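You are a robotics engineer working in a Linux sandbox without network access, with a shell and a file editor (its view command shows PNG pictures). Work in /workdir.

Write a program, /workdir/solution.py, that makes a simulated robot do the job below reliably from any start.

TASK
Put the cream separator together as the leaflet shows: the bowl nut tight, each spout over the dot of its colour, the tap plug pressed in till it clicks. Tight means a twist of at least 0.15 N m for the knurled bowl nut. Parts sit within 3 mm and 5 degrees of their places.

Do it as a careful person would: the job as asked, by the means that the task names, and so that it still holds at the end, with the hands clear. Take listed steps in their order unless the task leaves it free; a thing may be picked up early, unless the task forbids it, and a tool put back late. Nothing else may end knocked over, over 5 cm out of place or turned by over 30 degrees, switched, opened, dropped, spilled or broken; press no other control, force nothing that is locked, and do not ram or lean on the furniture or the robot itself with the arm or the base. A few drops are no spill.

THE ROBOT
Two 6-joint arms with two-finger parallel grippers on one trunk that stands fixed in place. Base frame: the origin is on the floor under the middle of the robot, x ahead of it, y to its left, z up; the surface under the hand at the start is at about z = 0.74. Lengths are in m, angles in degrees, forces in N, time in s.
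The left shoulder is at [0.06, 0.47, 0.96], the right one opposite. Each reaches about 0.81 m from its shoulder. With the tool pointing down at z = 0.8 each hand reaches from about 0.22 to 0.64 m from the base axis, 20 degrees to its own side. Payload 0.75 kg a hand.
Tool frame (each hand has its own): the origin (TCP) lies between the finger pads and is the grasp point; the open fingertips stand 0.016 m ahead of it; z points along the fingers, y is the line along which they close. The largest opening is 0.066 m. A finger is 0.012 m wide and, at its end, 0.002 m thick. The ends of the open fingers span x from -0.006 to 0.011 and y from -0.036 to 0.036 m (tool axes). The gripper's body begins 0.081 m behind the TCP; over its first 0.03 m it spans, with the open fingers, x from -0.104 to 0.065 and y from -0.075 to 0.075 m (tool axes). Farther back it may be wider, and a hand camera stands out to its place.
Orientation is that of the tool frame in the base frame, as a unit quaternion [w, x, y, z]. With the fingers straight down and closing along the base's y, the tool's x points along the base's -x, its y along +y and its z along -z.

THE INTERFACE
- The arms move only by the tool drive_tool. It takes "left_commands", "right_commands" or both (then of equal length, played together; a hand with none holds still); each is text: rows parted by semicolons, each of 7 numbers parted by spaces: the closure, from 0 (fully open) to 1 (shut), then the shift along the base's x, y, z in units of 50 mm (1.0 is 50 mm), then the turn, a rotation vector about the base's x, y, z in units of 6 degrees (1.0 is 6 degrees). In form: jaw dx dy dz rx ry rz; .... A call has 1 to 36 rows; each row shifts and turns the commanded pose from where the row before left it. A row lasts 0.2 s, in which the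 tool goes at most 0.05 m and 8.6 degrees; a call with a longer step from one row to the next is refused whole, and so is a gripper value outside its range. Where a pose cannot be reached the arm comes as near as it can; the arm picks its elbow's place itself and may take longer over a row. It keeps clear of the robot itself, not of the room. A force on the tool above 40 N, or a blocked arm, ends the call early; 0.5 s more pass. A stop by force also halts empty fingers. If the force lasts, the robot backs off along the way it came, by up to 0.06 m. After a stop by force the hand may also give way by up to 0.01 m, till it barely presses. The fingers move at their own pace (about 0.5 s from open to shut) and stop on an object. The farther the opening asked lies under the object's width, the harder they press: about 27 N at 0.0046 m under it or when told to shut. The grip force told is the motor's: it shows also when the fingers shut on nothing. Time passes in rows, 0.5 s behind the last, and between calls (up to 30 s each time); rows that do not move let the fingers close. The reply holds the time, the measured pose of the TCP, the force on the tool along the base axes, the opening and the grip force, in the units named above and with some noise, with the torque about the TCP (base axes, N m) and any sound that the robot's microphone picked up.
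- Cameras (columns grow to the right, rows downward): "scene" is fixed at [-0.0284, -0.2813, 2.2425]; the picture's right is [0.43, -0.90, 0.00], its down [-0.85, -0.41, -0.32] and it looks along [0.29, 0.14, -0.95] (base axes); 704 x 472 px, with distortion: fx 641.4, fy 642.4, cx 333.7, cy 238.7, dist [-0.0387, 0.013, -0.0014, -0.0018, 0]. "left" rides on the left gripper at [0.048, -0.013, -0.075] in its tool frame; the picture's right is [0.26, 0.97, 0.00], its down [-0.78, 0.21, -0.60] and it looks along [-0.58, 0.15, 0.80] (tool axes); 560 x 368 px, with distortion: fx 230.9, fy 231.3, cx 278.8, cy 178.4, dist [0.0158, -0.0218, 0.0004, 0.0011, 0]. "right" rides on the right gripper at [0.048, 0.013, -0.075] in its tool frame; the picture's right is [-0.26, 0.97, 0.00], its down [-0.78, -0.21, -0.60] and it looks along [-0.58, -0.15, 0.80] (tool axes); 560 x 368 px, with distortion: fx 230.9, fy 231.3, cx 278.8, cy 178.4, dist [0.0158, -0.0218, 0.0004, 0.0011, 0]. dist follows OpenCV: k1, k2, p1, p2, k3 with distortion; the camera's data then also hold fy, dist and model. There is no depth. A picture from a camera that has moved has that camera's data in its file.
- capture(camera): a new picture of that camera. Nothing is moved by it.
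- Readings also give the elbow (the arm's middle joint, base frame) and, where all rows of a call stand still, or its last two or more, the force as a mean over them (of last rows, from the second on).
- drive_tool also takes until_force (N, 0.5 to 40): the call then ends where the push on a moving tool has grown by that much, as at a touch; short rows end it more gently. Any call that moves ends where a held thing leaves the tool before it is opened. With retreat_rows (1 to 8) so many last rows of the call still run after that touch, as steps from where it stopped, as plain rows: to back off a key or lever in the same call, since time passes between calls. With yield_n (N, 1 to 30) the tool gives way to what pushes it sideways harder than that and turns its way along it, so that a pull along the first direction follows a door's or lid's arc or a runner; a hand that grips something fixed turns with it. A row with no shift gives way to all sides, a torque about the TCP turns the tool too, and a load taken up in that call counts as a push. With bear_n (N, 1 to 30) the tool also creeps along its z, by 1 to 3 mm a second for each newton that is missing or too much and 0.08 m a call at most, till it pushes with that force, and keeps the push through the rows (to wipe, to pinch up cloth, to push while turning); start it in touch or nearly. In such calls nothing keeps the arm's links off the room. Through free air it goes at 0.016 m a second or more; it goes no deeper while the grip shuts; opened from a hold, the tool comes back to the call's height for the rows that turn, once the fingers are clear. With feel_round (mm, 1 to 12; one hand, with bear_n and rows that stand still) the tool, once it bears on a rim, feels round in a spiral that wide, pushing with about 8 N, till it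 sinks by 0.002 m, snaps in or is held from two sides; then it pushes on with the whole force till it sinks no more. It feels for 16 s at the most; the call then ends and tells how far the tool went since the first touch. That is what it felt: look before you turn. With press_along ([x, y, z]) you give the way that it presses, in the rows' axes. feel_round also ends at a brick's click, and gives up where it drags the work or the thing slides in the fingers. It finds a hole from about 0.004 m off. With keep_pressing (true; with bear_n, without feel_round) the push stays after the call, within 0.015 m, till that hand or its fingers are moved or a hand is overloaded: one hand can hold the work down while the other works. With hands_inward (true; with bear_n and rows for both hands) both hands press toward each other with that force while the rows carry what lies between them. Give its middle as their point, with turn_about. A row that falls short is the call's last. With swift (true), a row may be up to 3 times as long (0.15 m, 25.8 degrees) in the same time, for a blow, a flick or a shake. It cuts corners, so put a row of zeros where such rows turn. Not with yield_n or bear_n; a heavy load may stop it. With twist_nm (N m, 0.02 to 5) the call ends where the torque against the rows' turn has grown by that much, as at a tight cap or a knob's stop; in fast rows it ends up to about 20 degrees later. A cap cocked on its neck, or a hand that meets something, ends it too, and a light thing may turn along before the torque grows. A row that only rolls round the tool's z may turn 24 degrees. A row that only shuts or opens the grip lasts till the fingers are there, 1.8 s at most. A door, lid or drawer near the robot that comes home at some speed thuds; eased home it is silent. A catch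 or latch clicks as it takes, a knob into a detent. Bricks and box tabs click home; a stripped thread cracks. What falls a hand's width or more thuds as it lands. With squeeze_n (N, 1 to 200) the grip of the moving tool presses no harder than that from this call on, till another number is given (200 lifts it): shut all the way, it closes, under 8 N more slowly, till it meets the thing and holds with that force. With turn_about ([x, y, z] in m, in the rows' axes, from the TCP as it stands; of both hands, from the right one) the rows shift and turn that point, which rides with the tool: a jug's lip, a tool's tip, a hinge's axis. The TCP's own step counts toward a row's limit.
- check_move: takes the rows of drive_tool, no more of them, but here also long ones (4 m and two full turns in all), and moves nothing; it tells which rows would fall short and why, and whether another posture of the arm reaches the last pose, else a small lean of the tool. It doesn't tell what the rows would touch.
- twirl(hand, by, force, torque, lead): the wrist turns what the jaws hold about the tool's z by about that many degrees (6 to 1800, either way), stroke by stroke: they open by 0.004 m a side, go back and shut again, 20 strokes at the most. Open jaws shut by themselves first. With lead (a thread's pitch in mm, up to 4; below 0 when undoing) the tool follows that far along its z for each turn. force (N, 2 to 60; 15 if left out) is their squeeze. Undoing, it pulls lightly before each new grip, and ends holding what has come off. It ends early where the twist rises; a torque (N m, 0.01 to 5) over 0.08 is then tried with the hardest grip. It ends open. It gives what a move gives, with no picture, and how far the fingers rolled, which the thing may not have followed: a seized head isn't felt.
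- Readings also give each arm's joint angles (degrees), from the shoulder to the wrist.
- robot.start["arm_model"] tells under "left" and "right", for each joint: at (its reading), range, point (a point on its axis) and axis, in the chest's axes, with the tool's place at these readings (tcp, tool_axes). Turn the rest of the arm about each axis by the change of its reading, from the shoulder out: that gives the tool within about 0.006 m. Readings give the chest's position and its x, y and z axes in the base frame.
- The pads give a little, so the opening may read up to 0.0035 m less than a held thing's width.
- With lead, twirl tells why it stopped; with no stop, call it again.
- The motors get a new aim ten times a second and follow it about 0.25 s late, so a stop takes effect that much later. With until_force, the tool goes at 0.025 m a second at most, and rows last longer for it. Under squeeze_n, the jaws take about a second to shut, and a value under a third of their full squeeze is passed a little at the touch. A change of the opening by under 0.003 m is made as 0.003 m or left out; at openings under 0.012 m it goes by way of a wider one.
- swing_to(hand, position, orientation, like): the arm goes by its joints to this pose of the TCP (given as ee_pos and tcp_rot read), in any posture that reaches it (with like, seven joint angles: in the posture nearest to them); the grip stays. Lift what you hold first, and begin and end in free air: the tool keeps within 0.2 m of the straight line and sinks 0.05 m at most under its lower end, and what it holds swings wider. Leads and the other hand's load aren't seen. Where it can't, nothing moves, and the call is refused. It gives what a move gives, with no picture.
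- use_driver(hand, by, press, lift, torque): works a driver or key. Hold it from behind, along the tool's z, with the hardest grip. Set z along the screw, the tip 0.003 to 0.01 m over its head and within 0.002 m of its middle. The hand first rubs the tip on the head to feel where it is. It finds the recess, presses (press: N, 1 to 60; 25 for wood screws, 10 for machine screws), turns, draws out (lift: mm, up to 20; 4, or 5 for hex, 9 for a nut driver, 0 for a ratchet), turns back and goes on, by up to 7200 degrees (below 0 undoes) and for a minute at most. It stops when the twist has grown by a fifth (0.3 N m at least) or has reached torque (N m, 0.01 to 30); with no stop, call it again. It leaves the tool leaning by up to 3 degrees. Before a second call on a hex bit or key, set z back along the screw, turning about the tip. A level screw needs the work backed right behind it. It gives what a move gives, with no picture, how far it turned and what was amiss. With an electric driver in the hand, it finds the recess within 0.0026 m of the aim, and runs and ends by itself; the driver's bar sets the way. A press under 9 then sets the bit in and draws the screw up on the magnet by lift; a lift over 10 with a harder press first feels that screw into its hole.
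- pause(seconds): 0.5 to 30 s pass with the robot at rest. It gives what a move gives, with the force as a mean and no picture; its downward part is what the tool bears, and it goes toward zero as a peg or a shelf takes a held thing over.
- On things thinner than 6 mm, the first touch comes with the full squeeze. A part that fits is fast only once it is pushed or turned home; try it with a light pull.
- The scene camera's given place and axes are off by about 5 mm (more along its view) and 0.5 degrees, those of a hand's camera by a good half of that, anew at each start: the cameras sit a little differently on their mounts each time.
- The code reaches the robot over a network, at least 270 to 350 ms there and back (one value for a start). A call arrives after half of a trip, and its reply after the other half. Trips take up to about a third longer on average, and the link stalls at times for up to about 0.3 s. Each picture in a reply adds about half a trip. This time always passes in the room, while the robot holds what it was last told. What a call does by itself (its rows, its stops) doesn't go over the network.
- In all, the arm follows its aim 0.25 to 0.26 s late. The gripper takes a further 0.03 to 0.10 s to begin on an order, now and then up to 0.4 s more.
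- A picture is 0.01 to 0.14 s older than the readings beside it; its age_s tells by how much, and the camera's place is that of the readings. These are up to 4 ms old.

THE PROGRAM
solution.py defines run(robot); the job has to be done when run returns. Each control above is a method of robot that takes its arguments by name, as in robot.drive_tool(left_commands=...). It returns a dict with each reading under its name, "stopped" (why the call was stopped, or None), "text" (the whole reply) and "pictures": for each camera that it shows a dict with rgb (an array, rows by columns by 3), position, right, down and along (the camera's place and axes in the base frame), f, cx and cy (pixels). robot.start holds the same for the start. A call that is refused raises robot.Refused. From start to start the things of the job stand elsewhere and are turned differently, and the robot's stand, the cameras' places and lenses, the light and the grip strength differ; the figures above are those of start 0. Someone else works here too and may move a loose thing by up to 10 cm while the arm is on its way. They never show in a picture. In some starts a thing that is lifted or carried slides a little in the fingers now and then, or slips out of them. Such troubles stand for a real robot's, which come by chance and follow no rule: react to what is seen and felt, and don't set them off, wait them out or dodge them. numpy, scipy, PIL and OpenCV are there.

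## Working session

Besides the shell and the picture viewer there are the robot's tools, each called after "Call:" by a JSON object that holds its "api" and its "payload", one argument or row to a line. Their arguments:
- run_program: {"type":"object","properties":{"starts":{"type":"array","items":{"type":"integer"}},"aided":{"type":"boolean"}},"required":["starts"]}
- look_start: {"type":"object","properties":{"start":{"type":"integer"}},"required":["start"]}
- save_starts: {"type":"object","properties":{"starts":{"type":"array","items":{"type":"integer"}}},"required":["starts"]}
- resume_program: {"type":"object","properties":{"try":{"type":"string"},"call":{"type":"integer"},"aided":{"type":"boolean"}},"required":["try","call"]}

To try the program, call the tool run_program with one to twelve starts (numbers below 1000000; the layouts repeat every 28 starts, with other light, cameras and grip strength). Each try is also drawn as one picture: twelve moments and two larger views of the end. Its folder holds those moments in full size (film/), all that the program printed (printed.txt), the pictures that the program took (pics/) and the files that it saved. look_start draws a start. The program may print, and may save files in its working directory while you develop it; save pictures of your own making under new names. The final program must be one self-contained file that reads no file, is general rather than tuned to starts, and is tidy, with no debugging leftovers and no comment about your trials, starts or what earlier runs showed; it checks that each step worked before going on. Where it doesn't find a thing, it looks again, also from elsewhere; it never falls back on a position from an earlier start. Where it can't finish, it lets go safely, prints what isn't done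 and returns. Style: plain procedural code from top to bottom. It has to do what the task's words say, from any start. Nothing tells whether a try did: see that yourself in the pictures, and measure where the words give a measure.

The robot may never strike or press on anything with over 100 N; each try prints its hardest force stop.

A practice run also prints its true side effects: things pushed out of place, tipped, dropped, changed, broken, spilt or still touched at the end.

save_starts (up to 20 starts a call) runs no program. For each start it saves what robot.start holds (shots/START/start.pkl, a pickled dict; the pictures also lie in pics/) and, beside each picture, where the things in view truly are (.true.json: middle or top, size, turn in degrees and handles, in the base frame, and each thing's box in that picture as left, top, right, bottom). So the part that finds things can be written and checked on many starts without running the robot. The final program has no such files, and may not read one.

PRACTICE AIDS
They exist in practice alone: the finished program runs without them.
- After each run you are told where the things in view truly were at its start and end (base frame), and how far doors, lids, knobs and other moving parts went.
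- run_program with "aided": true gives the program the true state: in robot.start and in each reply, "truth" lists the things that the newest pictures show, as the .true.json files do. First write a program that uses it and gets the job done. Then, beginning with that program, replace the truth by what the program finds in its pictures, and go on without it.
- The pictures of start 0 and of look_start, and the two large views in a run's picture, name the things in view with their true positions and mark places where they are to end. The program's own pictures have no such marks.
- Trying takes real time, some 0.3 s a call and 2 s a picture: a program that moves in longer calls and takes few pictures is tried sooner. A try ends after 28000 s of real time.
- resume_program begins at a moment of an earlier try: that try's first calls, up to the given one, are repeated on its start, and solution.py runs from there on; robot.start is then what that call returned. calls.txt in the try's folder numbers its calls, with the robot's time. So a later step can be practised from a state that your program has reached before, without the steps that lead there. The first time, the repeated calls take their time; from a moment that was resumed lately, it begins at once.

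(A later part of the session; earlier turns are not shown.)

```bash
cd /workdir && cat src/d_belief.py src/e_vision.py
```

```text
# ---------------------------------------------------------------- what is known, as one Kalman filter

# An arm's errors: joint offsets, their wander with posture, sag, the camera's mount, the shoulder's place.
OFFSET, WANDER, SAG, MOUNT, ROOT = slice(0, 6), slice(6, 12), slice(12, 16), slice(16, 22), slice(22, 25)
ARM_SPREAD = np.r_[np.array([0.8, 0.8, 0.8, 2.5, 3, 3]) * DEG, np.array([0.08, 0.08, 0.1, 0.15, 0.15, 0.15]) * DEG,
                   np.full(4, 0.4 * DEG), np.full(3, 3 * MM), np.full(3, 0.2 * DEG), np.full(3, 1 * MM)]


def new_slot(spread):
    old = STATE['P']
    STATE['P'] = np.pad(old, (0, len(spread)))
    STATE['P'][len(old):, len(old):] = np.diag(np.square(spread))
    return np.arange(len(old), len(old) + len(spread))


def spread_of(sideways, upward, tilt, yaw=0.0):
    return np.array([sideways * MM, sideways * MM, upward * MM, tilt * DEG, tilt * DEG, yaw * DEG])


def believe(name, T, spread, parent=None, kind=None):
    """Sets a thing's pose afresh, in the room or relative to a hand or to another thing."""
    if name not in THINGS:
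        THINGS[name] = {'kind': kind or name, 'slot': new_slot(spread)}
    slot = THINGS[name]['slot']
    THINGS[name].update(T=T, parent=parent, lost=False)
    STATE['P'][slot] = 0
    STATE['P'][:, slot] = 0
    STATE['P'][np.ix_(slot, slot)] = np.diag(np.square(spread)) if np.ndim(spread) == 1 else spread


def joint_errors(hand, q):
    errors = ARMS[hand]['errors']
    return errors[OFFSET] + errors[WANDER] + np.r_[0, errors[SAG], 0] * gravity_levers(hand, q)


def tool_pose(hand, q=None):
    """Where the tool truly is at these readings."""
    q = ARMS[hand]['q'] if q is None else q
    return shifted(forward(hand, q + joint_errors(hand, q)), ARMS[hand]['errors'][ROOT])


def readings_for(hand, T):
    """The joint readings at which the tool truly has this pose, or None."""
    true = inverse(hand, shifted(T, -ARMS[hand]['errors'][ROOT]))
    return None if true is None else true - joint_errors(hand, true - ARMS[hand]['errors'][OFFSET])


def camera_mount(hand):
    return nudged(ARMS[hand]['mount'], ARMS[hand]['errors'][MOUNT])


def camera_pose(view):
    return tool_pose(view['hand'], view['q']) @ camera_mount(view['hand'])


def pose_of(name, view=None):
    """The pose of a thing or a hand in the room, now or when the picture was taken."""
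    if name is None:
        return frame()
    if name in ARMS:
        return tool_pose(name, view['q'] if view and view['hand'] == name else None)
    return pose_of(THINGS[name]['parent'], view) @ THINGS[name]['T']


def step_twists(R, centre):
    """Twists about the room's origin for shifts along the axes R and turns about them through a centre."""
    return np.block([[R, cross_matrix(centre) @ R], [np.zeros((3, 3)), R]])


def twists(name, view):
    """How each number in the filter moves a thing or a hand."""
    out = np.zeros((6, len(STATE['P'])))
    if name in ARMS:
        q, slot = view['q'] if view['hand'] == name else ARMS[name]['q'], ARMS[name]['slot']
        _, axes, pivots = linkage(name, q + joint_errors(name, q))
        joints = np.hstack([np.cross(pivots, axes), axes]).T
        out[:, slot[OFFSET]] = out[:, slot[WANDER]] = joints
        out[:, slot[SAG]] = (joints * gravity_levers(name, q))[:, 1:5]
        out[:3, slot[ROOT]] = np.eye(3)
    elif name is not None:
        parent = THINGS[name]['parent']
        out = twists(parent, view)
        out[:, THINGS[name]['slot']] = step_twists(pose_of(parent, view)[:3, :3], pose_of(name, view)[:3, 3])
    return out


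def predict(view, name):
    """The pose of a thing or a hand in the camera's frame, and how the filter's numbers nudge it."""
    hand, camera, T = view['hand'], camera_pose(view), pose_of(name, view)
    relative = twists(name, view) - twists(hand, view)
    relative[:, ARMS[hand]['slot'][MOUNT]] -= step_twists(tool_pose(hand, view['q'])[:3, :3], camera[:3, 3])
    return invert(camera) @ T, np.linalg.solve(step_twists(camera[:3, :3], T[:3, 3]), relative)


def correct(step):
    for arm in ARMS.values():
        arm['errors'] = arm['errors'] + step[arm['slot']]
    for thing in THINGS.values():
        thing['T'] = nudged(thing['T'], step[thing['slot']])


def absorb(view, name, fit):
    """Updates the filter with a pose fitted in a picture."""
    P, H, total = STATE['P'], fit['information'], np.zeros(len(STATE['P']))
    for _ in range(3):
        T, A = predict(view, name)
        gain = P @ A.T @ np.linalg.inv(np.eye(6) + H @ A @ P @ A.T)
        step = gain @ (fit['pull'] + H @ (difference(fit['T'], T) + A @ total)) - total
        correct(step)
        total += step
        if np.abs(step).max() < 0.003:
            break
    P = P - gain @ H @ A @ P
    STATE['P'] = (P + P.T) / 2


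def let_wander(hand, q):
    """The part of an arm's error that goes with its posture is forgotten as the arm moves."""
    arm = ARMS[hand]
    kept = np.exp(-np.linalg.norm(q - arm['seen_at']) / (50 * DEG) - 0.03)
    slot = arm['slot'][WANDER]
    arm['errors'][WANDER] *= kept
    STATE['P'][slot] *= kept
    STATE['P'][:, slot] *= kept
    STATE['P'][slot, slot] += (1 - kept ** 2) * ARM_SPREAD[WANDER] ** 2
    arm['seen_at'] = q


# ---------------------------------------------------------------- seeing

BINS = 8


def given_camera(picture):
    u, _, v = np.linalg.svd(np.array([picture['right'], picture['down'], picture['along']], float).T)
    return frame(picture['position'], u @ v)


def project(view, points):
    """Pixels of points that are given in the camera's frame."""
    xy = points[..., :2] / np.maximum(points[..., 2:], 0.003)
    x, y = xy[..., 0], xy[..., 1]
    k1, k2, p1, p2 = view['dist'][:4]
    r2 = np.minimum(x * x + y * y, 2.5)
    radial = 1 + k1 * r2 + k2 * r2 * r2
    bent = np.stack([x * radial + 2 * p1 * x * y + p2 * (r2 + 2 * x * x), y * radial + p1 * (r2 + 2 * y * y) + 2 * p2 * x * y], -1)
    return bent * view['focal'] + view['centre']


def edge_pixels(view, T, points, tangents):
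    at = project(view, carry(T, points))
    along = project(view, carry(T, points + 1e-4 * tangents)) - at
    along /= np.linalg.norm(along, axis=1, keepdims=True) + 1e-12
    return at, np.c_[-along[:, 1], along[:, 0]]


def pixel_values(image, at):
    """Values at whole pixels, zero outside the picture."""
    columns, rows = np.rint(at).astype(int).T
    inside = (columns >= 0) & (rows >= 0) & (columns < image.shape[1]) & (rows < image.shape[0])
    return (image[rows * inside, columns * inside].T * inside).T


def clear_of_fingers(view):
    clear = np.zeros(view['size'], np.uint8)
    clear[5:-5, 5:-5] = 1
    tool = invert(camera_mount(view['hand']))
    for side in (1, -1):
        for hull in FINGER_HULLS:
            corners = project(view, carry(tool, (hull + [0, view['width'] / 2, 0]) * [1, side, 1]))
            cv2.fillConvexPoly(clear, cv2.convexHull(np.rint(corners).astype(np.int32)), 0)
    return cv2.erode(clear, np.ones((7, 7)))


def blank_view(hand, q, width=OPENING):
    """A view without a picture, to tell what would show from there."""
    view = dict(ARMS[hand]['lens'], q=q, width=width)
    other = other_hand(hand)
    view.update(clear=clear_of_fingers(view), other_hand=(tool_pose(other), hand_balls(ARMS[other]['width'])))
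    return view


def make_view(hand, picture):
    q = inverse(hand, given_camera(picture) @ invert(ARMS[hand]['mount']))
    if q is not None:
        ARMS[hand]['q'] = q
    for side, arm in ARMS.items():
        let_wander(side, arm['q'])
    image = cv2.GaussianBlur(16 * np.sqrt(picture['rgb'].astype(np.float32) + 8), (0, 0), 0.7)
    return dict(blank_view(hand, ARMS[hand]['q'], ARMS[hand]['width']), rgb=picture['rgb'], image=image)


def photograph(hand):
    reply = STATE['robot'].capture(camera=hand)
    record('capture keys', list(reply))  #dbg
    if hand + '_joint angles' in reply: take_readings(reply)  #dbg
    picture = reply['pictures'][hand]
    record_picture(hand, picture, reply.get('truth'))  #dbg
    return make_view(hand, picture)


def edge_maps(view):
    """For each direction of an edge's normal, how much more edge lies at a pixel than round about."""
    if 'maps' not in view:
        gx, gy = (cv2.Sobel(view['image'], cv2.CV_32F, *order, scale=1 / 8) for order in ((1, 0), (0, 1)))
        cosine, sine = (gx * gx - gy * gy).mean(2), 2 * (gx * gy).mean(2)
        size = np.hypot(cosine, sine) + 1e-6
        strength = size / (size + 9) * view['clear']
        view['maps'] = []
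        for angle in np.arange(BINS, dtype=np.float32) * 2 * np.pi / BINS:
            response = strength * np.maximum((cosine * np.cos(angle) + sine * np.sin(angle)) / size, 0) ** 2
            view['maps'].append(cv2.GaussianBlur(response, (0, 0), 0.8) - 0.8 * cv2.GaussianBlur(response, (0, 0), 4))
    return view['maps']


def hidden(points, eye, outline):
    """Which points have a solid of revolution between them and the eye, all in that solid's frame."""
    rays = eye - points
    length = np.linalg.norm(rays, axis=1, keepdims=True)
    (x, y, z), (u, v, w) = points.T[..., None], (rays / length).T[..., None]
    (r0, z0), (r1, z1) = outline[:-1].T, outline[1:].T
    flat = np.abs(z1 - z0) < 1e-6
    slope = (r1 - r0) / np.where(flat, 1, z1 - z0)
    radius = r0 + slope * (z - z0)
    a, b, c = u * u + v * v - (slope * w) ** 2, x * u + y * v - radius * slope * w, x * x + y * y - radius ** 2
    with np.errstate(all='ignore'):
        t = (z0 - z) / w
        reach = np.hypot(x + t * u, y + t * v)
        hit = flat & (t > 1e-4) & (t < length) & ((reach - r0) * (reach - r1) <= 0)
        root = np.sqrt(b * b - a * c)
        for t in ((-b - root) / a, (-b + root) / a):
            part = (z + t * w - z0) / (z1 - z0)
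            hit |= ~flat & (t > 1e-4) & (t < length) & (part >= 0) & (part <= 1)
    return hit.any(1)


def body_edges(outline, eye, spacing):
    """Points on a solid's corner circles and flanks, their tangents and the way out of the solid."""
    sides = np.diff(outline, axis=0)
    outward = sides[:, ::-1] * [1, -1] / np.linalg.norm(sides, axis=1, keepdims=True)
    corner_way = np.r_[outward[:1], outward] + np.r_[outward, outward[-1:]]
    rows = []
    for corner, way in zip(outline, corner_way):
        count = max(10, int(2 * np.pi * corner[0] / spacing)) if corner[0] > 0 else 0
        rows.append(np.c_[np.arange(count) * 2 * np.pi / max(count, 1), np.tile(np.r_[corner, way, 1, 0, 0], (count, 1))])
    for corner, side, way in zip(outline, sides, outward):
        if abs(side[1]) > 3 * MM:
            cosine = (corner[0] + side[0] / side[1] * (eye[2] - corner[1])) / np.hypot(eye[0], eye[1])
            count = max(1, int(np.hypot(*side) / spacing)) if abs(cosine) < 0.97 else 0
            for sign in (1, -1):
                angle = np.arctan2(eye[1], eye[0]) + sign * np.arccos(np.clip(cosine, -1, 1))
                along = corner + side * ((np.arange(count) + 0.5) / max(count, 1))[:, None]
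                rows.append(np.c_[np.full(count, angle), along, np.tile(np.r_[way, 0, side / np.hypot(*side)], (count, 1))])
    angle, r, z, out_r, out_z, round_, along_r, along_z = np.concatenate(rows).T
    c, s = np.cos(angle), np.sin(angle)
    return np.c_[r * c, r * s, z], np.c_[along_r * c - round_ * s, along_r * s + round_ * c, along_z], np.c_[out_r * c, out_r * s, out_z]


def blocked(kind, T, points):
    """Which points, in the camera's frame, lie behind a thing of this kind at the pose T."""
    out = np.zeros(len(points), bool)
    for solid in SHAPES[kind]:
        back = invert(T @ solid['place'])
        out |= hidden(carry(back, points), back[:3, 3], solid['outline'])
    return out


def visible_edges(view, kind, T, pitch=4.0, solids=None):
    """Edge points and tangents, in its own frame, that a thing at the pose T turns to the camera."""
    found = []
    for solid in SHAPES[kind][:solids]:
        if solid['edges']:
            eye = invert(T @ solid['place'])[:3, 3]
            spacing = pitch * np.linalg.norm(eye - solid['outline'][:, 1].mean() * UP) / view['focal'][0]
            points, tangents, outward = body_edges(solid['outline'], eye, spacing)
            R = solid['place'][:3, :3]
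            found.append(np.c_[carry(solid['place'], points), tangents @ R.T, outward @ R.T])
    points, tangents, outward = np.hsplit(np.concatenate(found), 3)
    seen = ~blocked(kind, T, carry(T, points + 0.2 * MM * outward))
    return points[seen], tangents[seen]


def uncovered(view, name, points):
    """Which points, in the camera's frame, are in the picture and hidden by no hand and no other thing."""
    free = (pixel_values(view['clear'], project(view, points)) > 0) & (points[:, 2] > 0.02)
    room = invert(camera_pose(view))
    T, balls = view['other_hand']
    centres, lengths = carry(room @ T, balls[:, :3]), np.linalg.norm(points, axis=1, keepdims=True)
    along = points / lengths @ centres.T
    free &= ~(((centres ** 2).sum(1) - along ** 2 < balls[:, 3] ** 2) & (along > 0) & (along < lengths)).any(1)
    for other, thing in THINGS.items():
        if other != name and not thing['lost'] and free.any():
            T = room @ pose_of(other, view)
            rays = points[free]
            nearest = rays * np.clip(rays @ T[:3, 3] / (rays * rays).sum(1), 0, 1)[:, None]
            if np.linalg.norm(nearest - T[:3, 3], axis=1).min() < REACH[thing['kind']]:
                free[free] = ~blocked(thing['kind'], T, rays * (1 - 1.5 * MM / np.linalg.norm(rays, axis=1, keepdims=True)))
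    return free


REACH = {kind: max(np.linalg.norm(solid['place'][:3, 3]) + np.hypot(*solid['outline'].T).max() for solid in solids)
         for kind, solids in SHAPES.items()}


def sum_over_shifts(images, at, reach):
    """For each shift of the points by up to reach pixels, the sum of each one's image at its place."""
    total = np.zeros((2 * reach + 1, 2 * reach + 1), np.float32)
    for image, (column, row) in zip(images, np.rint(at).astype(int) - reach):
        patch = image[max(row, 0):max(row + 2 * reach + 1, 0), max(column, 0):max(column + 2 * reach + 1, 0)]
        total[max(-row, 0):max(-row, 0) + patch.shape[0], max(-column, 0):max(-column, 0) + patch.shape[1]] += patch
    return total


def direction_bins(normals):
    return np.rint(np.arctan2(normals[:, 1], normals[:, 0]) / np.pi * BINS).astype(int) % BINS


def match_scores(view, at, normals, reach):
    maps = edge_maps(view)
    seen = sum_over_shifts([view['clear']] * len(at), at, reach)
    return sum_over_shifts([maps[k] for k in direction_bins(normals)], at, reach) / np.maximum(seen, 0.7 * len(at))


def nearest_edges(view, at, normals, reach):
    """How far along each normal the likeliest edge lies, and its strength (zero where there is none)."""
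    steps = np.arange(-reach - 1, reach + 1.01, 0.5)
    lanes = []
    for aside in (-1.2, 0, 1.2):
        grid = ((at + aside * normals[:, ::-1] * [1, -1])[:, None] + steps[:, None] * normals[:, None]).astype(np.float32)
        lanes.append(cv2.remap(view['image'], grid[..., 0], grid[..., 1], cv2.INTER_CUBIC, borderMode=cv2.BORDER_REPLICATE))
    section = sum(lanes) / 3
    slope = np.linalg.norm(section[:, 2:] - section[:, :-2], axis=2) / np.sqrt(3)
    inner = slope[:, 1:-1]
    merit = (inner >= slope[:, :-2]) * (inner > slope[:, 2:]) * (inner > 2) * np.sqrt(inner) * np.exp(-(steps[2:-2] / reach) ** 2)
    rows, best = np.arange(len(at)), merit.argmax(1)
    before, peak, after = slope[rows, best], slope[rows, best + 1], slope[rows, best + 2]
    offset = steps[best + 2] + 0.25 * (before - after) / np.minimum(before - 2 * peak + after, -1e-6)
    return offset, peak * (merit.max(1) > 0)


def pixel_rates(view, T, points, normals):
    """How a nudge of the pose T moves each point along its normal in the picture."""
    P = carry(T, points)
    scaled = normals * view['focal'] / P[:, 2:]
    rate = np.c_[scaled, -(scaled * P[:, :2]).sum(1) / P[:, 2]]
    return np.c_[rate, np.cross(P - T[:3, 3], rate)]


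def pull_to_edges(view, fit, points, targets, normals, weights, tolerance):
    """Moves the fitted pose so that the points meet their targets, as far as its prior lets it."""
    weights = weights * 25 / (25 + weights.sum()) / 0.3 ** 2
    for _ in range(3):
        misses = ((targets - project(view, carry(fit['T'], points))) * normals).sum(1)
        J = pixel_rates(view, fit['T'], points, normals)
        weighted = J.T * weights / (1 + (misses / tolerance) ** 2)
        H, away = weighted @ J, difference(fit['T'], fit['prior'])
        balance = np.linalg.solve(np.eye(6) + H @ fit['C'], weighted @ misses + H @ away)
        fit.update(T=nudged(fit['T'], fit['C'] @ balance - away), information=H, pull=balance, surprise=balance @ fit['C'] @ balance)


def coarse_match(view, fit, points, tangents, limit):
    """Slides and scales the edges over the picture as far as the pose is in doubt."""
    at, normals = edge_pixels(view, fit['T'], points, tangents)
    middle, centre = at.mean(0), points.mean(0)
    radial = (at - middle) / np.maximum(np.linalg.norm(at - middle, axis=1, keepdims=True), 1e-6)
    slide = pixel_rates(view, fit['T'], np.array([centre, centre]), np.eye(2))
    slide = slide @ fit['C'] @ slide.T + np.eye(2)
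    size = np.linalg.norm(at - middle, axis=1).mean()
    grow = pixel_rates(view, fit['T'], points, radial).mean(0) - pixel_rates(view, fit['T'], centre[None], radial.mean(0)[None])[0]
    steps = min(int(2.5 * np.sqrt(grow @ fit['C'] @ grow) / 1.5), 4)
    reach = int(min(3.5 * np.sqrt(slide.diagonal().max()), limit))
    shifts = np.stack(np.meshgrid(*[np.arange(-reach, reach + 1)] * 2), -1)
    unlikely = 0.004 * ((shifts @ np.linalg.inv(slide)) * shifts).sum(2)
    best = None
    for step in range(-steps, steps + 1):
        scaled = middle + (at - middle) * (1 + 1.5 * step / size)
        scores = match_scores(view, scaled, normals, reach) - unlikely
        if best is None or scores.max() > best[0]:
            best = scores.max(), scaled + shifts.reshape(-1, 2)[scores.argmax()]
    pull_to_edges(view, fit, np.r_[points, points], np.r_[best[1], best[1]], np.repeat(np.eye(2), len(at), 0), np.full(2 * len(at), 0.01), 1e3)


def swing_pipe(view, name, fit):
    """Turns a fitted spout about its axis, as far as that is in doubt, to where its pipe shows best."""
    T, solid = fit['T'], SHAPES[name][1]
    points, tangents = visible_edges(view, name, T, 3.0)
    outside = np.hypot(points[:, 0], points[:, 1]) > 0.06
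    points, tangents = points[outside], tangents[outside]
    if len(points) < 10 or uncovered(view, name, carry(T, points)).sum() < 10:
        return
    doubt = max(np.sqrt(T[:3, 2] @ fit['C'][3:, 3:] @ T[:3, 2]), 0.5 * DEG)
    core, maps = carry(solid['place'], np.outer(np.arange(64, 116, 4) * MM, UP)), np.array(edge_maps(view)).transpose(1, 2, 0)
    best = -np.inf, T
    for yaw in np.arange(-3.5 * doubt, 3.5 * doubt, 0.4 * DEG):
        swung = T @ frame(R=about_z(yaw))
        at, normals = edge_pixels(view, swung, points, tangents)
        edges = pixel_values(maps, at)[np.arange(len(at)), direction_bins(normals)].mean()
        colour = pixel_values(tint_map(view, TINT[name]), project(view, carry(swung, core))).mean()
        best = max(best, (edges + 0.2 * colour - 0.002 * (yaw / doubt) ** 2, swung), key=lambda trial: trial[0])
    fit['T'] = best[1]


def fit_pose(view, name, edges=None, limit=60):
    """Fits a thing to the picture near where it is believed to be; None if too little of it shows."""
    T, A = predict(view, name)
    fit = {'T': T, 'prior': T, 'C': A @ STATE['P'] @ A.T}
    for reach in (None, 3, 2, 1.5):
        if reach == 2 and name in DOTS:
            swing_pipe(view, name, fit)
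        if edges is not None:
            points, tangents = edges
        elif reach in (None, 3) or reach == 2 and name in DOTS:
            points, tangents = visible_edges(view, THINGS[name]['kind'], fit['T'])
            free = uncovered(view, name, carry(fit['T'], points))
            points, tangents, fit['shown'] = points[free], tangents[free], free.mean() if len(free) else 0
        if len(points) < 12:
            return None
        if reach is None:
            coarse_match(view, fit, points, tangents, limit)
            continue
        at, normals = edge_pixels(view, fit['T'], points, tangents)
        offsets, strength = nearest_edges(view, at, normals, reach)
        pull_to_edges(view, fit, points, at + offsets[:, None] * normals, normals, np.minimum(strength / 8, 1), 0.15 * reach + 0.2)
    at, normals = edge_pixels(view, fit['T'], points, tangents)
    offsets, strength = nearest_edges(view, at, normals, 1.5)
    fit['quality'] = np.mean(np.minimum(strength / 5, 1) * np.exp(-(offsets / 0.9) ** 2))
    fit['count'] = len(points)
    fit['drawn'] = at, np.minimum(strength / 5, 1) * np.exp(-(offsets / 0.9) ** 2)  #dbg
    return fit


def finger_edges(width):
    points, tangents = [], []
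    for side in (1, -1):
        corners = (FINGER_EDGE + [0, width / 2, 0]) * [1, side, 1]
        for a, b, parts in zip(corners, corners[1:], (np.linspace(0.2, 0.95, 24), np.linspace(0.25, 0.75, 8), np.linspace(0.05, 0.8, 24))):
            points += [a + part * (b - a) for part in parts]
            tangents += [(b - a) / np.linalg.norm(b - a)] * len(parts)
    return np.array(points), np.array(tangents)


def calibrate_mount(view):
    """Finds how the camera sits on the hand from the outline of the open fingers."""
    view['clear'] = np.ones_like(view['clear'])
    fit = fit_pose(view, view['hand'], finger_edges(view['width']))
    view.pop('maps', None)
    if fit['quality'] > 0.7:
        absorb(view, view['hand'], dict(fit, information=4 * fit['information']))
    view['clear'] = clear_of_fingers(view)
    record('mount', view['hand'], fit['quality'])  #dbg
    return fit['quality'] > 0.7


def start_up(robot):
    STATE.update(robot=robot, P=np.zeros((0, 0)), rack=[], heard='')
    THINGS.clear()
    for hand in SIDE:
        ARMS[hand] = {'jaw': 0.0, 'way': np.zeros(6), 'errors': np.zeros(len(ARM_SPREAD)), 'slot': new_slot(ARM_SPREAD)}
    take_readings(robot.start)
    for hand, arm in ARMS.items():
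        arm['aim'] = arm['q'] + lead(hand, arm['q'], arm['way'])
        arm['seen_at'] = arm['q']
        picture = robot.start['pictures'][hand]
        arm['mount'] = invert(forward(hand, arm['q'])) @ given_camera(picture)
        arm['lens'] = {'hand': hand, 'size': picture['rgb'].shape[:2], 'dist': picture['dist'],
                       'focal': np.array([picture['f'], picture['fy']]), 'centre': np.array([picture['cx'], picture['cy']])}


def surface_points(kind, T):
    """Points on the side of a thing that faces the camera, in the camera's frame."""
    solid = SHAPES[kind][0]
    outline, eye = solid['outline'], invert(T)[:3, 3]
    angles = np.arange(12) * np.pi / 6
    points = []
    for corner, side in zip(outline, np.diff(outline, axis=0)):
        length = np.hypot(*side)
        count = max(1, round(length / (0.3 * outline[:, 0].max())))
        for r, z in corner + side * ((np.arange(count) + 0.5) / count)[:, None]:
            outward = np.c_[np.cos(angles) * side[1], np.sin(angles) * side[1], np.full(12, -side[0])] / length
            ring = np.c_[r * np.cos(angles), r * np.sin(angles), np.full(12, z)] + 0.2 * MM * outward
            facing = ((eye - ring) * outward).sum(1) / np.linalg.norm(eye - ring, axis=1)
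            points.append(ring[facing * length * r > 0.02 * outline[:, 0].max() ** 2])
    points = carry(T, np.concatenate(points))
    return points[~blocked(kind, T, points)]
```

```bash
cd /workdir && cat src/f_find.py src/g_room.py
```

```text
# ---------------------------------------------------------------- finding things

RACK_LEVEL = {'ring': 18 * MM, 'disc': 19 * MM, 'top disc': 19 * MM}
TINT = {'stand': 'red', 'ring': 'red', 'blue spout': 'blue', 'yellow spout': 'yellow', 'top disc': 'yellow', 'nut': 'yellow',
        'disc': 'metal', 'base': 'metal', 'hood': 'metal', 'chamber': 'metal', 'tank': 'metal', 'float': 'white',
        'plug': 'white', 'holder': 'wood'}
DISCS = ['disc %d' % number for number in range(1, 7)]


def table_grid(pitch, height=0.0):
    x, y = np.meshgrid(np.arange(0.17, 0.82, pitch), np.arange(-0.76, 0.76, pitch), indexing='ij')
    return np.stack([x, y, np.full_like(x, TABLE + height)], -1)


def to_pixels(view, points):
    return project(view, carry(invert(camera_pose(view)), points))


def hues(rgb):
    rgb = rgb.astype(np.float32) + 8
    return np.stack([np.log(rgb[..., 1] / rgb[..., 0]), np.log(rgb[..., 2] / rgb[..., 0]), np.log(rgb.max(-1))], -1)


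def learn_table_colour(views):
    """Colours are judged against the table's, which undoes each camera's cast and the light's."""
    for hand, arm in ARMS.items():
        samples = []
        for view in views:
            if view['hand'] == hand:
                at = to_pixels(view, table_grid(0.01)[6:-14, 15:-15].reshape(-1, 3))
                samples.append(pixel_values(view['rgb'], at[pixel_values(view['clear'], at) > 0]))
        arm['table colour'] = np.median(hues(np.concatenate(samples)), 0)


def tint_map(view, tint):
    if tint not in view:
        green, blue, bright = np.moveaxis(hues(cv2.GaussianBlur(view['rgb'], (0, 0), 0.7)) - ARMS[view['hand']]['table colour'], -1, 0)
        view[tint] = (view['clear'] * {
            'red': (green < -0.45) & (bright > -1.2),
            'blue': (green > 0.4) & (blue > 1.2),
            'yellow': (green > -0.3) & (blue < -0.25) & (bright > -0.5),
            'metal': (green > 0.05) & (blue > 0.2) & (blue < 1.0) & (bright > -0.9),
            'white': (green > 0.12) & (blue > 0.35) & (blue < 1.1) & (bright > -0.15),
            'wood': (np.abs(green) < 0.25) & (blue > -0.35) & (blue < 0.35),
            'black': bright < -0.6}[tint]).astype(np.float32)
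    return view[tint]


def tint_share(view, name, T):
    kind = THINGS[name]['kind']
    points = surface_points(kind, T)
    points = points[uncovered(view, name, points)]
    return pixel_values(tint_map(view, TINT[kind]), project(view, points)).mean() if len(points) else 0.0


def track(view, name, least=0.45):
    """Fits a thing in a picture and takes the fit into the filter if it is a good one."""
    fit = fit_pose(view, name)
    good = fit is not None and (fit['shown'] > 0.25 or fit['count'] > 60) and fit['quality'] > least and fit['surprise'] < 30
    record('fit', name, fit and {k: v for k, v in fit.items()}, good)  #dbg
    if good:
        absorb(view, name, fit)
    return fit if good else None


def track_neighbours(view, limit=0.35, skip=()):
    """Sharpens the arm's calibration on the things round about that are known well."""
    camera = camera_pose(view)[:3, 3]
    distances = {name: np.linalg.norm(pose_of(name, view)[:3, 3] - camera) for name, thing in THINGS.items()
                 if not thing['lost'] and thing['parent'] is None and name not in skip}
    for name in sorted(distances, key=distances.get):
        if distances[name] < limit:
            track(view, name, 0.55)


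def upright_candidates(view, kind, level):
    """Places on the table where a thing of this kind may stand, with their scores, best first."""
    room, tint = invert(camera_pose(view)), tint_map(view, TINT[kind])
    outline = SHAPES[kind][0]['outline']
    middle = outline[:, 1].max() / 2
    tiles = table_grid(0.05, level).reshape(-1, 3)
    near = cv2.blur(tint, (41, 41))
    inside = carry(room, tiles + middle * UP)
    tiles = tiles[(pixel_values(near, project(view, inside)) > 0.01) & (np.linalg.norm(inside, axis=1) < 0.5) & (inside[:, 2] > 0.05)]
    offsets = np.stack(np.meshgrid(*[np.arange(-25, 26, 1.0) * MM] * 2, [0]), -1).reshape(-1, 3)
    found = []
    for tile in tiles:
        T = room @ frame(tile)
        points, tangents = visible_edges(view, kind, T, max(3.0, outline[:, 0].max() / (7 * MM)), 1)
        at, normals = edge_pixels(view, T, points, tangents)
        skin = project(view, surface_points(kind, T))
        centres = project(view, carry(T, offsets + middle * UP))
        shifts = np.rint(centres - centres[len(centres) // 2]).astype(int)
        reach = min(np.abs(shifts).max(), 50)
        share = sum_over_shifts([tint] * len(skin), skin, reach) / len(skin)
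        if share.max() > 0.25:
            scores = cv2.dilate(match_scores(view, at, normals, reach), np.ones((2, 2))) * np.minimum(share / 0.4, 1)
            scores = pixel_values(scores, shifts + reach)
            found.append((scores.max(), frame(tile + offsets[scores.argmax()])))
    return sorted(found, key=lambda candidate: -candidate[0])


def lying_plug(centre, yaw):
    """The plug's pose as it lies on its collar and head, with the head toward the yaw."""
    R = about_z(yaw) @ about_y(86 * DEG)
    return frame(np.r_[centre[:2], TABLE + 9.5 * MM] - 41 * MM * R[:, 2], R)


def plug_candidates(view):
    """Places and turns at which a white stick with a black end lies on the table."""
    grid = table_grid(2 * MM, 9 * MM)
    inside = carry(invert(camera_pose(view)), grid)
    at = np.where(np.linalg.norm(inside, axis=-1, keepdims=True) < 0.5, project(view, inside), -9).astype(np.float32)
    white, black = (cv2.remap(tint_map(view, tint), at[..., 0], at[..., 1], cv2.INTER_LINEAR) for tint in ('white', 'black'))
    x, y = np.mgrid[-24:25, -24:25] * 2.0
    found = []
    for yaw in np.arange(0, 360, 10) * DEG:
        along, across = x * np.cos(yaw) + y * np.sin(yaw), np.abs(y * np.cos(yaw) - x * np.sin(yaw))
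        length = (along > -39) & (along < 20)
        shaft, beside, head = length & (across < 3), length & (across > 9) & (across < 14), (np.abs(along - 33) < 6) & (across < 8)
        scores = cv2.filter2D(white, -1, shaft / shaft.sum() - beside / beside.sum() - head / head.sum())
        scores *= 0.5 + 0.5 * cv2.filter2D(black, -1, head / head.sum())
        found.append((0.4 * scores.max(), lying_plug(grid.reshape(-1, 3)[scores.argmax()], yaw)))
    return sorted(found, key=lambda candidate: -candidate[0])


def pipe_yaw(views, name, T):
    """The way a spout's pipe points, from where its colour shows round the cup, and how surely."""
    yaws = np.arange(0, 360, 2) * DEG
    axis = carry(SHAPES[name][1]['place'], np.outer(np.arange(62, 114, 4) * MM, UP))
    points = np.concatenate([carry(T @ frame(R=about_z(yaw)), axis) for yaw in yaws])
    coloured, seen = np.zeros(len(yaws)), np.zeros(len(yaws))
    for view in views:
        room = invert(camera_pose(view))
        inside = carry(room, points)
        cup = invert(room @ T)
        free = uncovered(view, name, inside) & ~hidden(carry(cup, inside), cup[:3, 3], SHAPES[name][0]['outline'] * [1.06, 1.06])
        coloured += (pixel_values(tint_map(view, TINT[name]), project(view, inside)) * free).reshape(len(yaws), -1).sum(1)
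        seen += free.reshape(len(yaws), -1).sum(1)
    shares = coloured / (seen + 4)
    shares = sum(np.roll(shares, k) for k in (-1, 0, 1)) / 3
    return yaws[shares.argmax()], shares.max()


def footprint(name):
    """Where a thing's middle is, and how far round that nothing else can stand."""
    kind = THINGS[name]['kind']
    if kind == 'plug':
        return carry(pose_of(name), 41 * MM * UP), 8 * MM
    return pose_of(name)[:3, 3], SHAPES[kind][0]['outline'][:, 0].max()


def crowded(name):
    centre, radius = footprint(name)
    others = [footprint(other) for other, thing in THINGS.items() if other != name and not thing['lost'] and thing['parent'] is None]
    return any(np.linalg.norm((centre - middle)[:2]) < 0.8 * (radius + size) for middle, size in others)


def loose_spread(kind, sideways):
    if kind == 'plug':
        return spread_of(sideways, 0.7, 1.5, 8)
    return spread_of(sideways, 0.5 if kind in RACK_LEVEL else 0.2, 0.3, {'stand': 2, 'blue spout': 3, 'yellow spout': 3}.get(kind, 0))


def find(views, name, level=None):
    """Searches the pictures for a thing that is not known yet or no longer where it was."""
    kind = 'disc' if name in DISCS else name
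    level = RACK_LEVEL.get(kind, 0.0) if level is None else level
    candidates = []
    for view in views:
        if (kind, level) not in view:
            view[kind, level] = plug_candidates(view) if kind == 'plug' else upright_candidates(view, kind, level)
        candidates += [(score, T, view) for score, T in view[kind, level] if score > 0.07]
    tried = []
    for score, T, view in sorted(candidates, key=lambda candidate: -candidate[0]):
        believe(name, T, loose_spread(kind, 30), kind=kind)
        if crowded(name):
            continue
        if kind.endswith('spout'):
            T = T @ frame(R=about_z(pipe_yaw([view], name, T)[0]))
            believe(name, T, loose_spread(kind, 30), kind=kind)
        let_wander(view['hand'], view['q'])
        fit = fit_pose(view, name, limit=5)
        merit = 0 if fit is None else fit['quality'] * min(fit['shown'] / 0.7, 1) * min(tint_share(view, name, fit['T']) / 0.35, 1)
        tried.append((merit, T, view, fit))
        if len(tried) == 6:
            break
    merit, T, view, fit = max(tried, key=lambda trial: trial[0], default=(0, frame(), None, None))
    record('find', name, [(round(t[0], 2), t[1][:2, 3].round(3)) for t in tried])  #dbg
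    believe(name, T, loose_spread(kind, 30), kind=kind)
    if merit < 0.5:
        THINGS[name]['lost'] = True
        return False
    absorb(view, name, fit)
    for other in views:
        if other is not view and np.linalg.norm(camera_pose(other)[:3, 3] - T[:3, 3]) < 0.48:
            let_wander(other['hand'], other['q'])
            track(other, name, 0.5)
    return True


# ---------------------------------------------------------------- keeping clear

FIELD = 60

# Balls that fill a finger (x, distance from the pad, z, radius) and the rest of the hand (x, y, z, radius), in mm.
FINGER_BALLS = np.array([[1, 1, 14, 1.5], [7, 1.5, 15, 1.5], [-3, 3, 3, 3.5], [8, 4, 3, 4.5], [-9, 7, -12, 6.5], [9, 9, -12, 8.5],
                         [-15, 10, -27, 9], [13, 14, -27, 12], [-21, 15, -43, 14], [17, 18, -43, 16], [-10, 18, -60, 19], [10, 18, -60, 19]]) * MM
HAND_BALLS = np.array([[x, y, -79, 21] for x in (-10, 10) for y in range(-60, 61, 24)] + [[36, 0, -84, 16], [54, -13, -79, 16], [54, 13, -79, 16],
                      [-78, 0, -114, 38], [-42, 0, -118, 26], [0, 0, -115, 38], [0, 0, -155, 38], [0, 0, -200, 45]]) * MM
FOREARM_BALLS = np.array([[0, 0, -behind, 46] for behind in range(0, 281, 40)]) * MM


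def box(place, x, y, z):
    """A box by its ranges in mm along the axes of a place."""
    ranges = np.array([x, y, z]) * MM
    return invert(place @ frame(ranges.mean(1))), (ranges[:, 1] - ranges[:, 0]) / 2


def furniture():
    """The robot's deck, the stand's fittings, the rack's pegs, the leaflet and the walls."""
    deck = [box(frame(), (-300, 190), (-620, 620), (0, 835))]
    if 'stand' not in THINGS or THINGS['stand']['lost']:
        return deck
    stand = pose_of('stand')
    return deck + STATE['rack'] + [
        box(stand, (-72, 175), (-77, 77), (0, 7)),
        box(stand, (75, 165), (-25, 25), (0, 130)),
        box(stand, (90, 150), (-100, -25), (25, 115)),
        box(stand @ frame([0.21, 0, 0], about_y(12 * DEG)), (0, 100), (100, 580), (0, 330)),
        box(stand, (290, 430), (-560, -400), (0, 190)),
        box(stand, (440, 600), (-900, 900), (0, 900))]


def distance_field(outline):
    """Distances from a solid of revolution on a 1 mm grid of radius and height."""
    corners = np.rint(np.r_[[[-0.002, outline[0, 1]]], outline, [[-0.002, outline[-1, 1]]]] / MM + [0, FIELD]).astype(np.int32)
    outside = np.ones(corners.max(0)[::-1] + FIELD, np.uint8)
    cv2.fillPoly(outside, [corners], 0)
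    return (cv2.distanceTransform(outside, cv2.DIST_L2, 5) - cv2.distanceTransform(1 - outside, cv2.DIST_L2, 5)) * MM


FIELDS = {kind: [distance_field(solid['outline']) for solid in solids] for kind, solids in SHAPES.items()}


def gaps(poses, balls, skip=()):
    """For each pose of a set of balls, the least room between them and anything round about."""
    poses = np.asarray(poses)
    points = balls[:, :3] @ poses[:, :3, :3].transpose(0, 2, 1) + poses[:, None, :3, 3]
    low, high = points.min((0, 1)), points.max((0, 1))
    room = points[..., 2] - TABLE
    for back, half in furniture():
        beyond = np.abs(carry(back, points)) - half
        room = np.minimum(room, np.linalg.norm(np.maximum(beyond, 0), axis=-1) + np.minimum(beyond.max(-1), 0))
    for name, thing in THINGS.items():
        T = pose_of(name)
        far = np.linalg.norm(T[:3, 3] - np.clip(T[:3, 3], low, high)) > REACH[thing['kind']] + FIELD * MM
        if name in skip or thing['lost'] or thing['parent'] in ARMS or far:
            continue
        for solid, field in zip(SHAPES[thing['kind']], FIELDS[thing['kind']]):
            x, y, z = np.moveaxis(carry(invert(T @ solid['place']), points) / MM, -1, 0)
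            rows = np.clip(z + FIELD + 0.5, 0, field.shape[0] - 1).astype(int)
            columns = np.minimum(np.hypot(x, y) + 0.5, field.shape[1] - 1).astype(int)
            distance = field[rows, columns]
            room = np.minimum(room, np.where(distance < (FIELD - 3) * MM, distance, 1))
    return (room - balls[:, 3]).min(1)


def apart(poses, balls, other_poses, other_balls):
    """The least room between two sets of balls, for each pair of their poses."""
    mine = np.concatenate([carry(T, balls[:, :3]) for T in poses])
    room = [(cdist(mine, carry(T, other_balls[:, :3])) - other_balls[:, 3]).min(1) for T in other_poses]
    return (np.reshape(room, (len(other_poses), len(poses), -1)) - balls[:, 3]).min(2).T


def forearm_pose(hand, q):
    """A frame at the wrist whose z runs along the forearm, away from the elbow."""
    return frame(linkage(hand, q)[2][3], about_z(q[0]) @ about_y(q[1] + q[2]))


def arm_parts(hand, joints):
    return ([tool_pose(hand, q) for q in joints], moving_balls(hand)), ([forearm_pose(hand, q) for q in joints], FOREARM_BALLS)


def arm_room(hand, joints):
    """The least room round the hand, its load and the forearm at each posture."""
    return np.min([gaps(*part) for part in arm_parts(hand, joints)], axis=0)


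def arms_apart(hand, joints, other_joints):
    """The least room between one arm at each posture and the other at any of its postures."""
    pairs = itertools.product(arm_parts(hand, joints), arm_parts(other_hand(hand), other_joints))
    return np.min([apart(*mine, *theirs) for mine, theirs in pairs], axis=(0, 2))


def other_hand(hand):
    return 'left' if hand == 'right' else 'right'


def hand_balls(width):
    fingers = FINGER_BALLS + [0, width / 2, 0, 0]
    return np.r_[fingers, fingers * [1, -1, 1, 1], HAND_BALLS]


def thing_balls(kind, T):
    angles = np.arange(12) * np.pi / 6
    rings = [carry(T @ solid['place'], np.c_[r * np.cos(angles), r * np.sin(angles), np.full(12, z)])
             for solid in SHAPES[kind] for r, z in np.r_[solid['outline'], solid['outline'][:1] * [1, 0]]]
    return np.pad(np.concatenate(rings), ((0, 0), (0, 1)))


def held_by(hand):
    return next((name for name, thing in THINGS.items() if thing['parent'] == hand), None)


def moving_balls(hand):
    """The hand with what it holds."""
    name, balls = held_by(hand), hand_balls(max(ARMS[hand]['width'], OPENING * (1 - ARMS[hand]['jaw'])))
    return balls if name is None else np.r_[balls, thing_balls(THINGS[name]['kind'], THINGS[name]['T'])]


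def note_rack():
    """The board, pegs and bars that the discs and the ring lie on stay obstacles when those are gone."""
    names = [name for name in DISCS + ['top disc', 'ring'] if not THINGS[name]['lost']]
    places = np.array([pose_of(name)[:3, 3] * [1, 1, 0] + TABLE * UP for name in names])
    steps = (places[:, None] - places)[..., :2].reshape(-1, 2) @ [1, 1j]
    yaw = np.angle((steps[np.abs(np.abs(steps) - 0.09) < 0.015] ** 4).sum()) / 4
    STATE['rack'] = []
    for name, place in zip(names, places):
        place = frame(place, about_z(yaw))
        uprights = [((-20, -14), (-38, 38), (0, 18)), ((14, 20), (-38, 38), (0, 18))] if name == 'ring' else [((-8, 8), (-8, 8), (0, 46))]
        STATE['rack'] += [box(place, *ranges) for ranges in uprights + [((-46, 46), (-46, 46), (0, 8))]]


# ---------------------------------------------------------------- going places

def within_limits(q):
    return q is not None and (q > JOINT_LOW).all() and (q < JOINT_HIGH).all()


def eased(count):
    """Parts of a way for so many rows, with a soft start and a softer end."""
    speeds = np.minimum(np.minimum(np.arange(1, count + 1) / 2, np.arange(count, 0, -1) / 3), 1)
    return np.cumsum(speeds) / speeds.sum()


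def line(hand, T, pace=0.012, start=None):
    """Joint readings along the straight way to a pose, as far as it can be reached."""
    start = tool_pose(hand) if start is None else start
    step = difference(T, start)
    length = max(np.linalg.norm(step[:3]), 0.2 * np.linalg.norm(step[3:]))
    path = []
    for part in eased(int(length / pace) + (3 if length > pace else 1)):
        q = readings_for(hand, nudged(start, part * step))
        if q is None or q[2] < JOINT_LOW[2] - 6 * DEG or np.abs(q - (path or [ARMS[hand]['q']])[-1]).max() > 40 * DEG:
            break
        path.append(q)
    return path


def glide(hand, T, pace=0.012, **options):
    path = line(hand, T, pace)
    demand(path, 'the arm cannot reach there')
    reply = follow(hand, path, **options)
    demand(not reply['stopped'], reply['stopped'])


def settle(hand, T, point, sideways, upward):
    """Corrects the hand till a point of it is that near its place, and returns what is still amiss."""
    for attempt in range(7):
        amiss = carry(T, point) - carry(tool_pose(hand), point)
        level = abs(amiss[2]) < upward * (1 + attempt / 6)
        if attempt == 6 or level and np.linalg.norm(amiss[:2]) < sideways * (1 + attempt / 6):
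            return amiss
        glide(hand, shifted(T, -amiss[2] * UP) if level else T)


def travel(hand, T):
    """Goes to a pose by the joints, in an arch as high as the things on the way call for."""
    start, end = ARMS[hand]['q'], readings_for(hand, T)
    demand(end is not None, 'the arm cannot reach there')
    t = np.linspace(0, 1, 41)[:, None]
    best = None
    for lift in np.array([0, 5, 10, 16, 24, 34, 46, 60]) * DEG:
        path = start + (end - start) * t * t * (3 - 2 * t) - 3 * t * (1 - t) * [0, lift, 0, 0, 0, 0]
        poses = np.array([tool_pose(hand, q) for q in path])
        gone = np.r_[0, np.cumsum(np.linalg.norm(np.diff(poses[:, :3, 3], axis=0), axis=1))]
        room = np.minimum(arm_room(hand, path), arms_apart(hand, path, [ARMS[other_hand(hand)]['q']]))
        wanted = np.minimum(np.minimum(room[0] + 0.25 * gone, room[-1] + 0.25 * (gone[-1] - gone)) - 4 * MM, 25 * MM)
        if best is None or (wanted - room).max() < best[0] and path[:, 1].min() > JOINT_LOW[1]:
            best = (wanted - room).max(), path, gone, lift
        if best[0] <= 0:
            break
    short, path, gone, lift = best
    record('travel', hand, short, lift)  #dbg
    effort = np.r_[0, np.cumsum(np.maximum(np.diff(gone) / 0.03, np.abs(np.diff(path, axis=0)).max(1) / (5 * DEG)))] + 1e-6 * t[:, 0]
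    parts = eased(int(effort[-1]) + 3) * effort[-1]
    reply = follow(hand, list(np.array([np.interp(parts, effort, joint) for joint in path.T]).T))
    demand(not reply['stopped'], reply['stopped'])


def set_jaw(hand, width, **options):
    arm = ARMS[hand]
    arm['jaw'] = float(np.clip(1 - width / OPENING, 0, 1))
    return send(hand, [arm['aim']] * 2, **options)


def relax(hand):
    """Takes the motors' aims back to where the joints are, so that the hand no longer presses."""
    arm = ARMS[hand]
    arm['way'] = np.zeros(6)
    return send(hand, [arm['q'] + lead(hand, arm['q'], arm['way'])] * 2)


def press(hand, q, point, force, shift):
    """From the posture q, pushes down on a point with so many newtons and moves it sideways by a shift."""
    arm, J = ARMS[hand], jacobian(hand, q, point)
    torques = J[:3].T @ (-force * UP)
    bent = q + torques / STIFFNESS + np.linalg.solve(J, np.r_[shift, 0, 0, 0])
    way, arm['way'] = np.sign(torques) * (np.abs(torques) > 0.03 * force), np.zeros(6)
    full = bent + lead(hand, q, way)
    return send(hand, [(arm['aim'] + full) / 2, full, full, full, bent + lead(hand, q, arm['way'])])


def park(hand):
    home = frame([0.36, 0.45 * SIDE[hand], 1.03], leaning(0, 10 * DEG))
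    if np.linalg.norm(tool_pose(hand)[:3, 3] - home[:3, 3]) > 0.08:
        travel(hand, home)


def make_way(hand, poses):
    """Takes the other arm back if it stands near any of these poses."""
    joints = [q for q in (readings_for(hand, T) for T in poses) if q is not None]
    other = other_hand(hand)
    if joints and arms_apart(hand, joints, [ARMS[other]['q']]).min() < 0.05:
        park(other)
```

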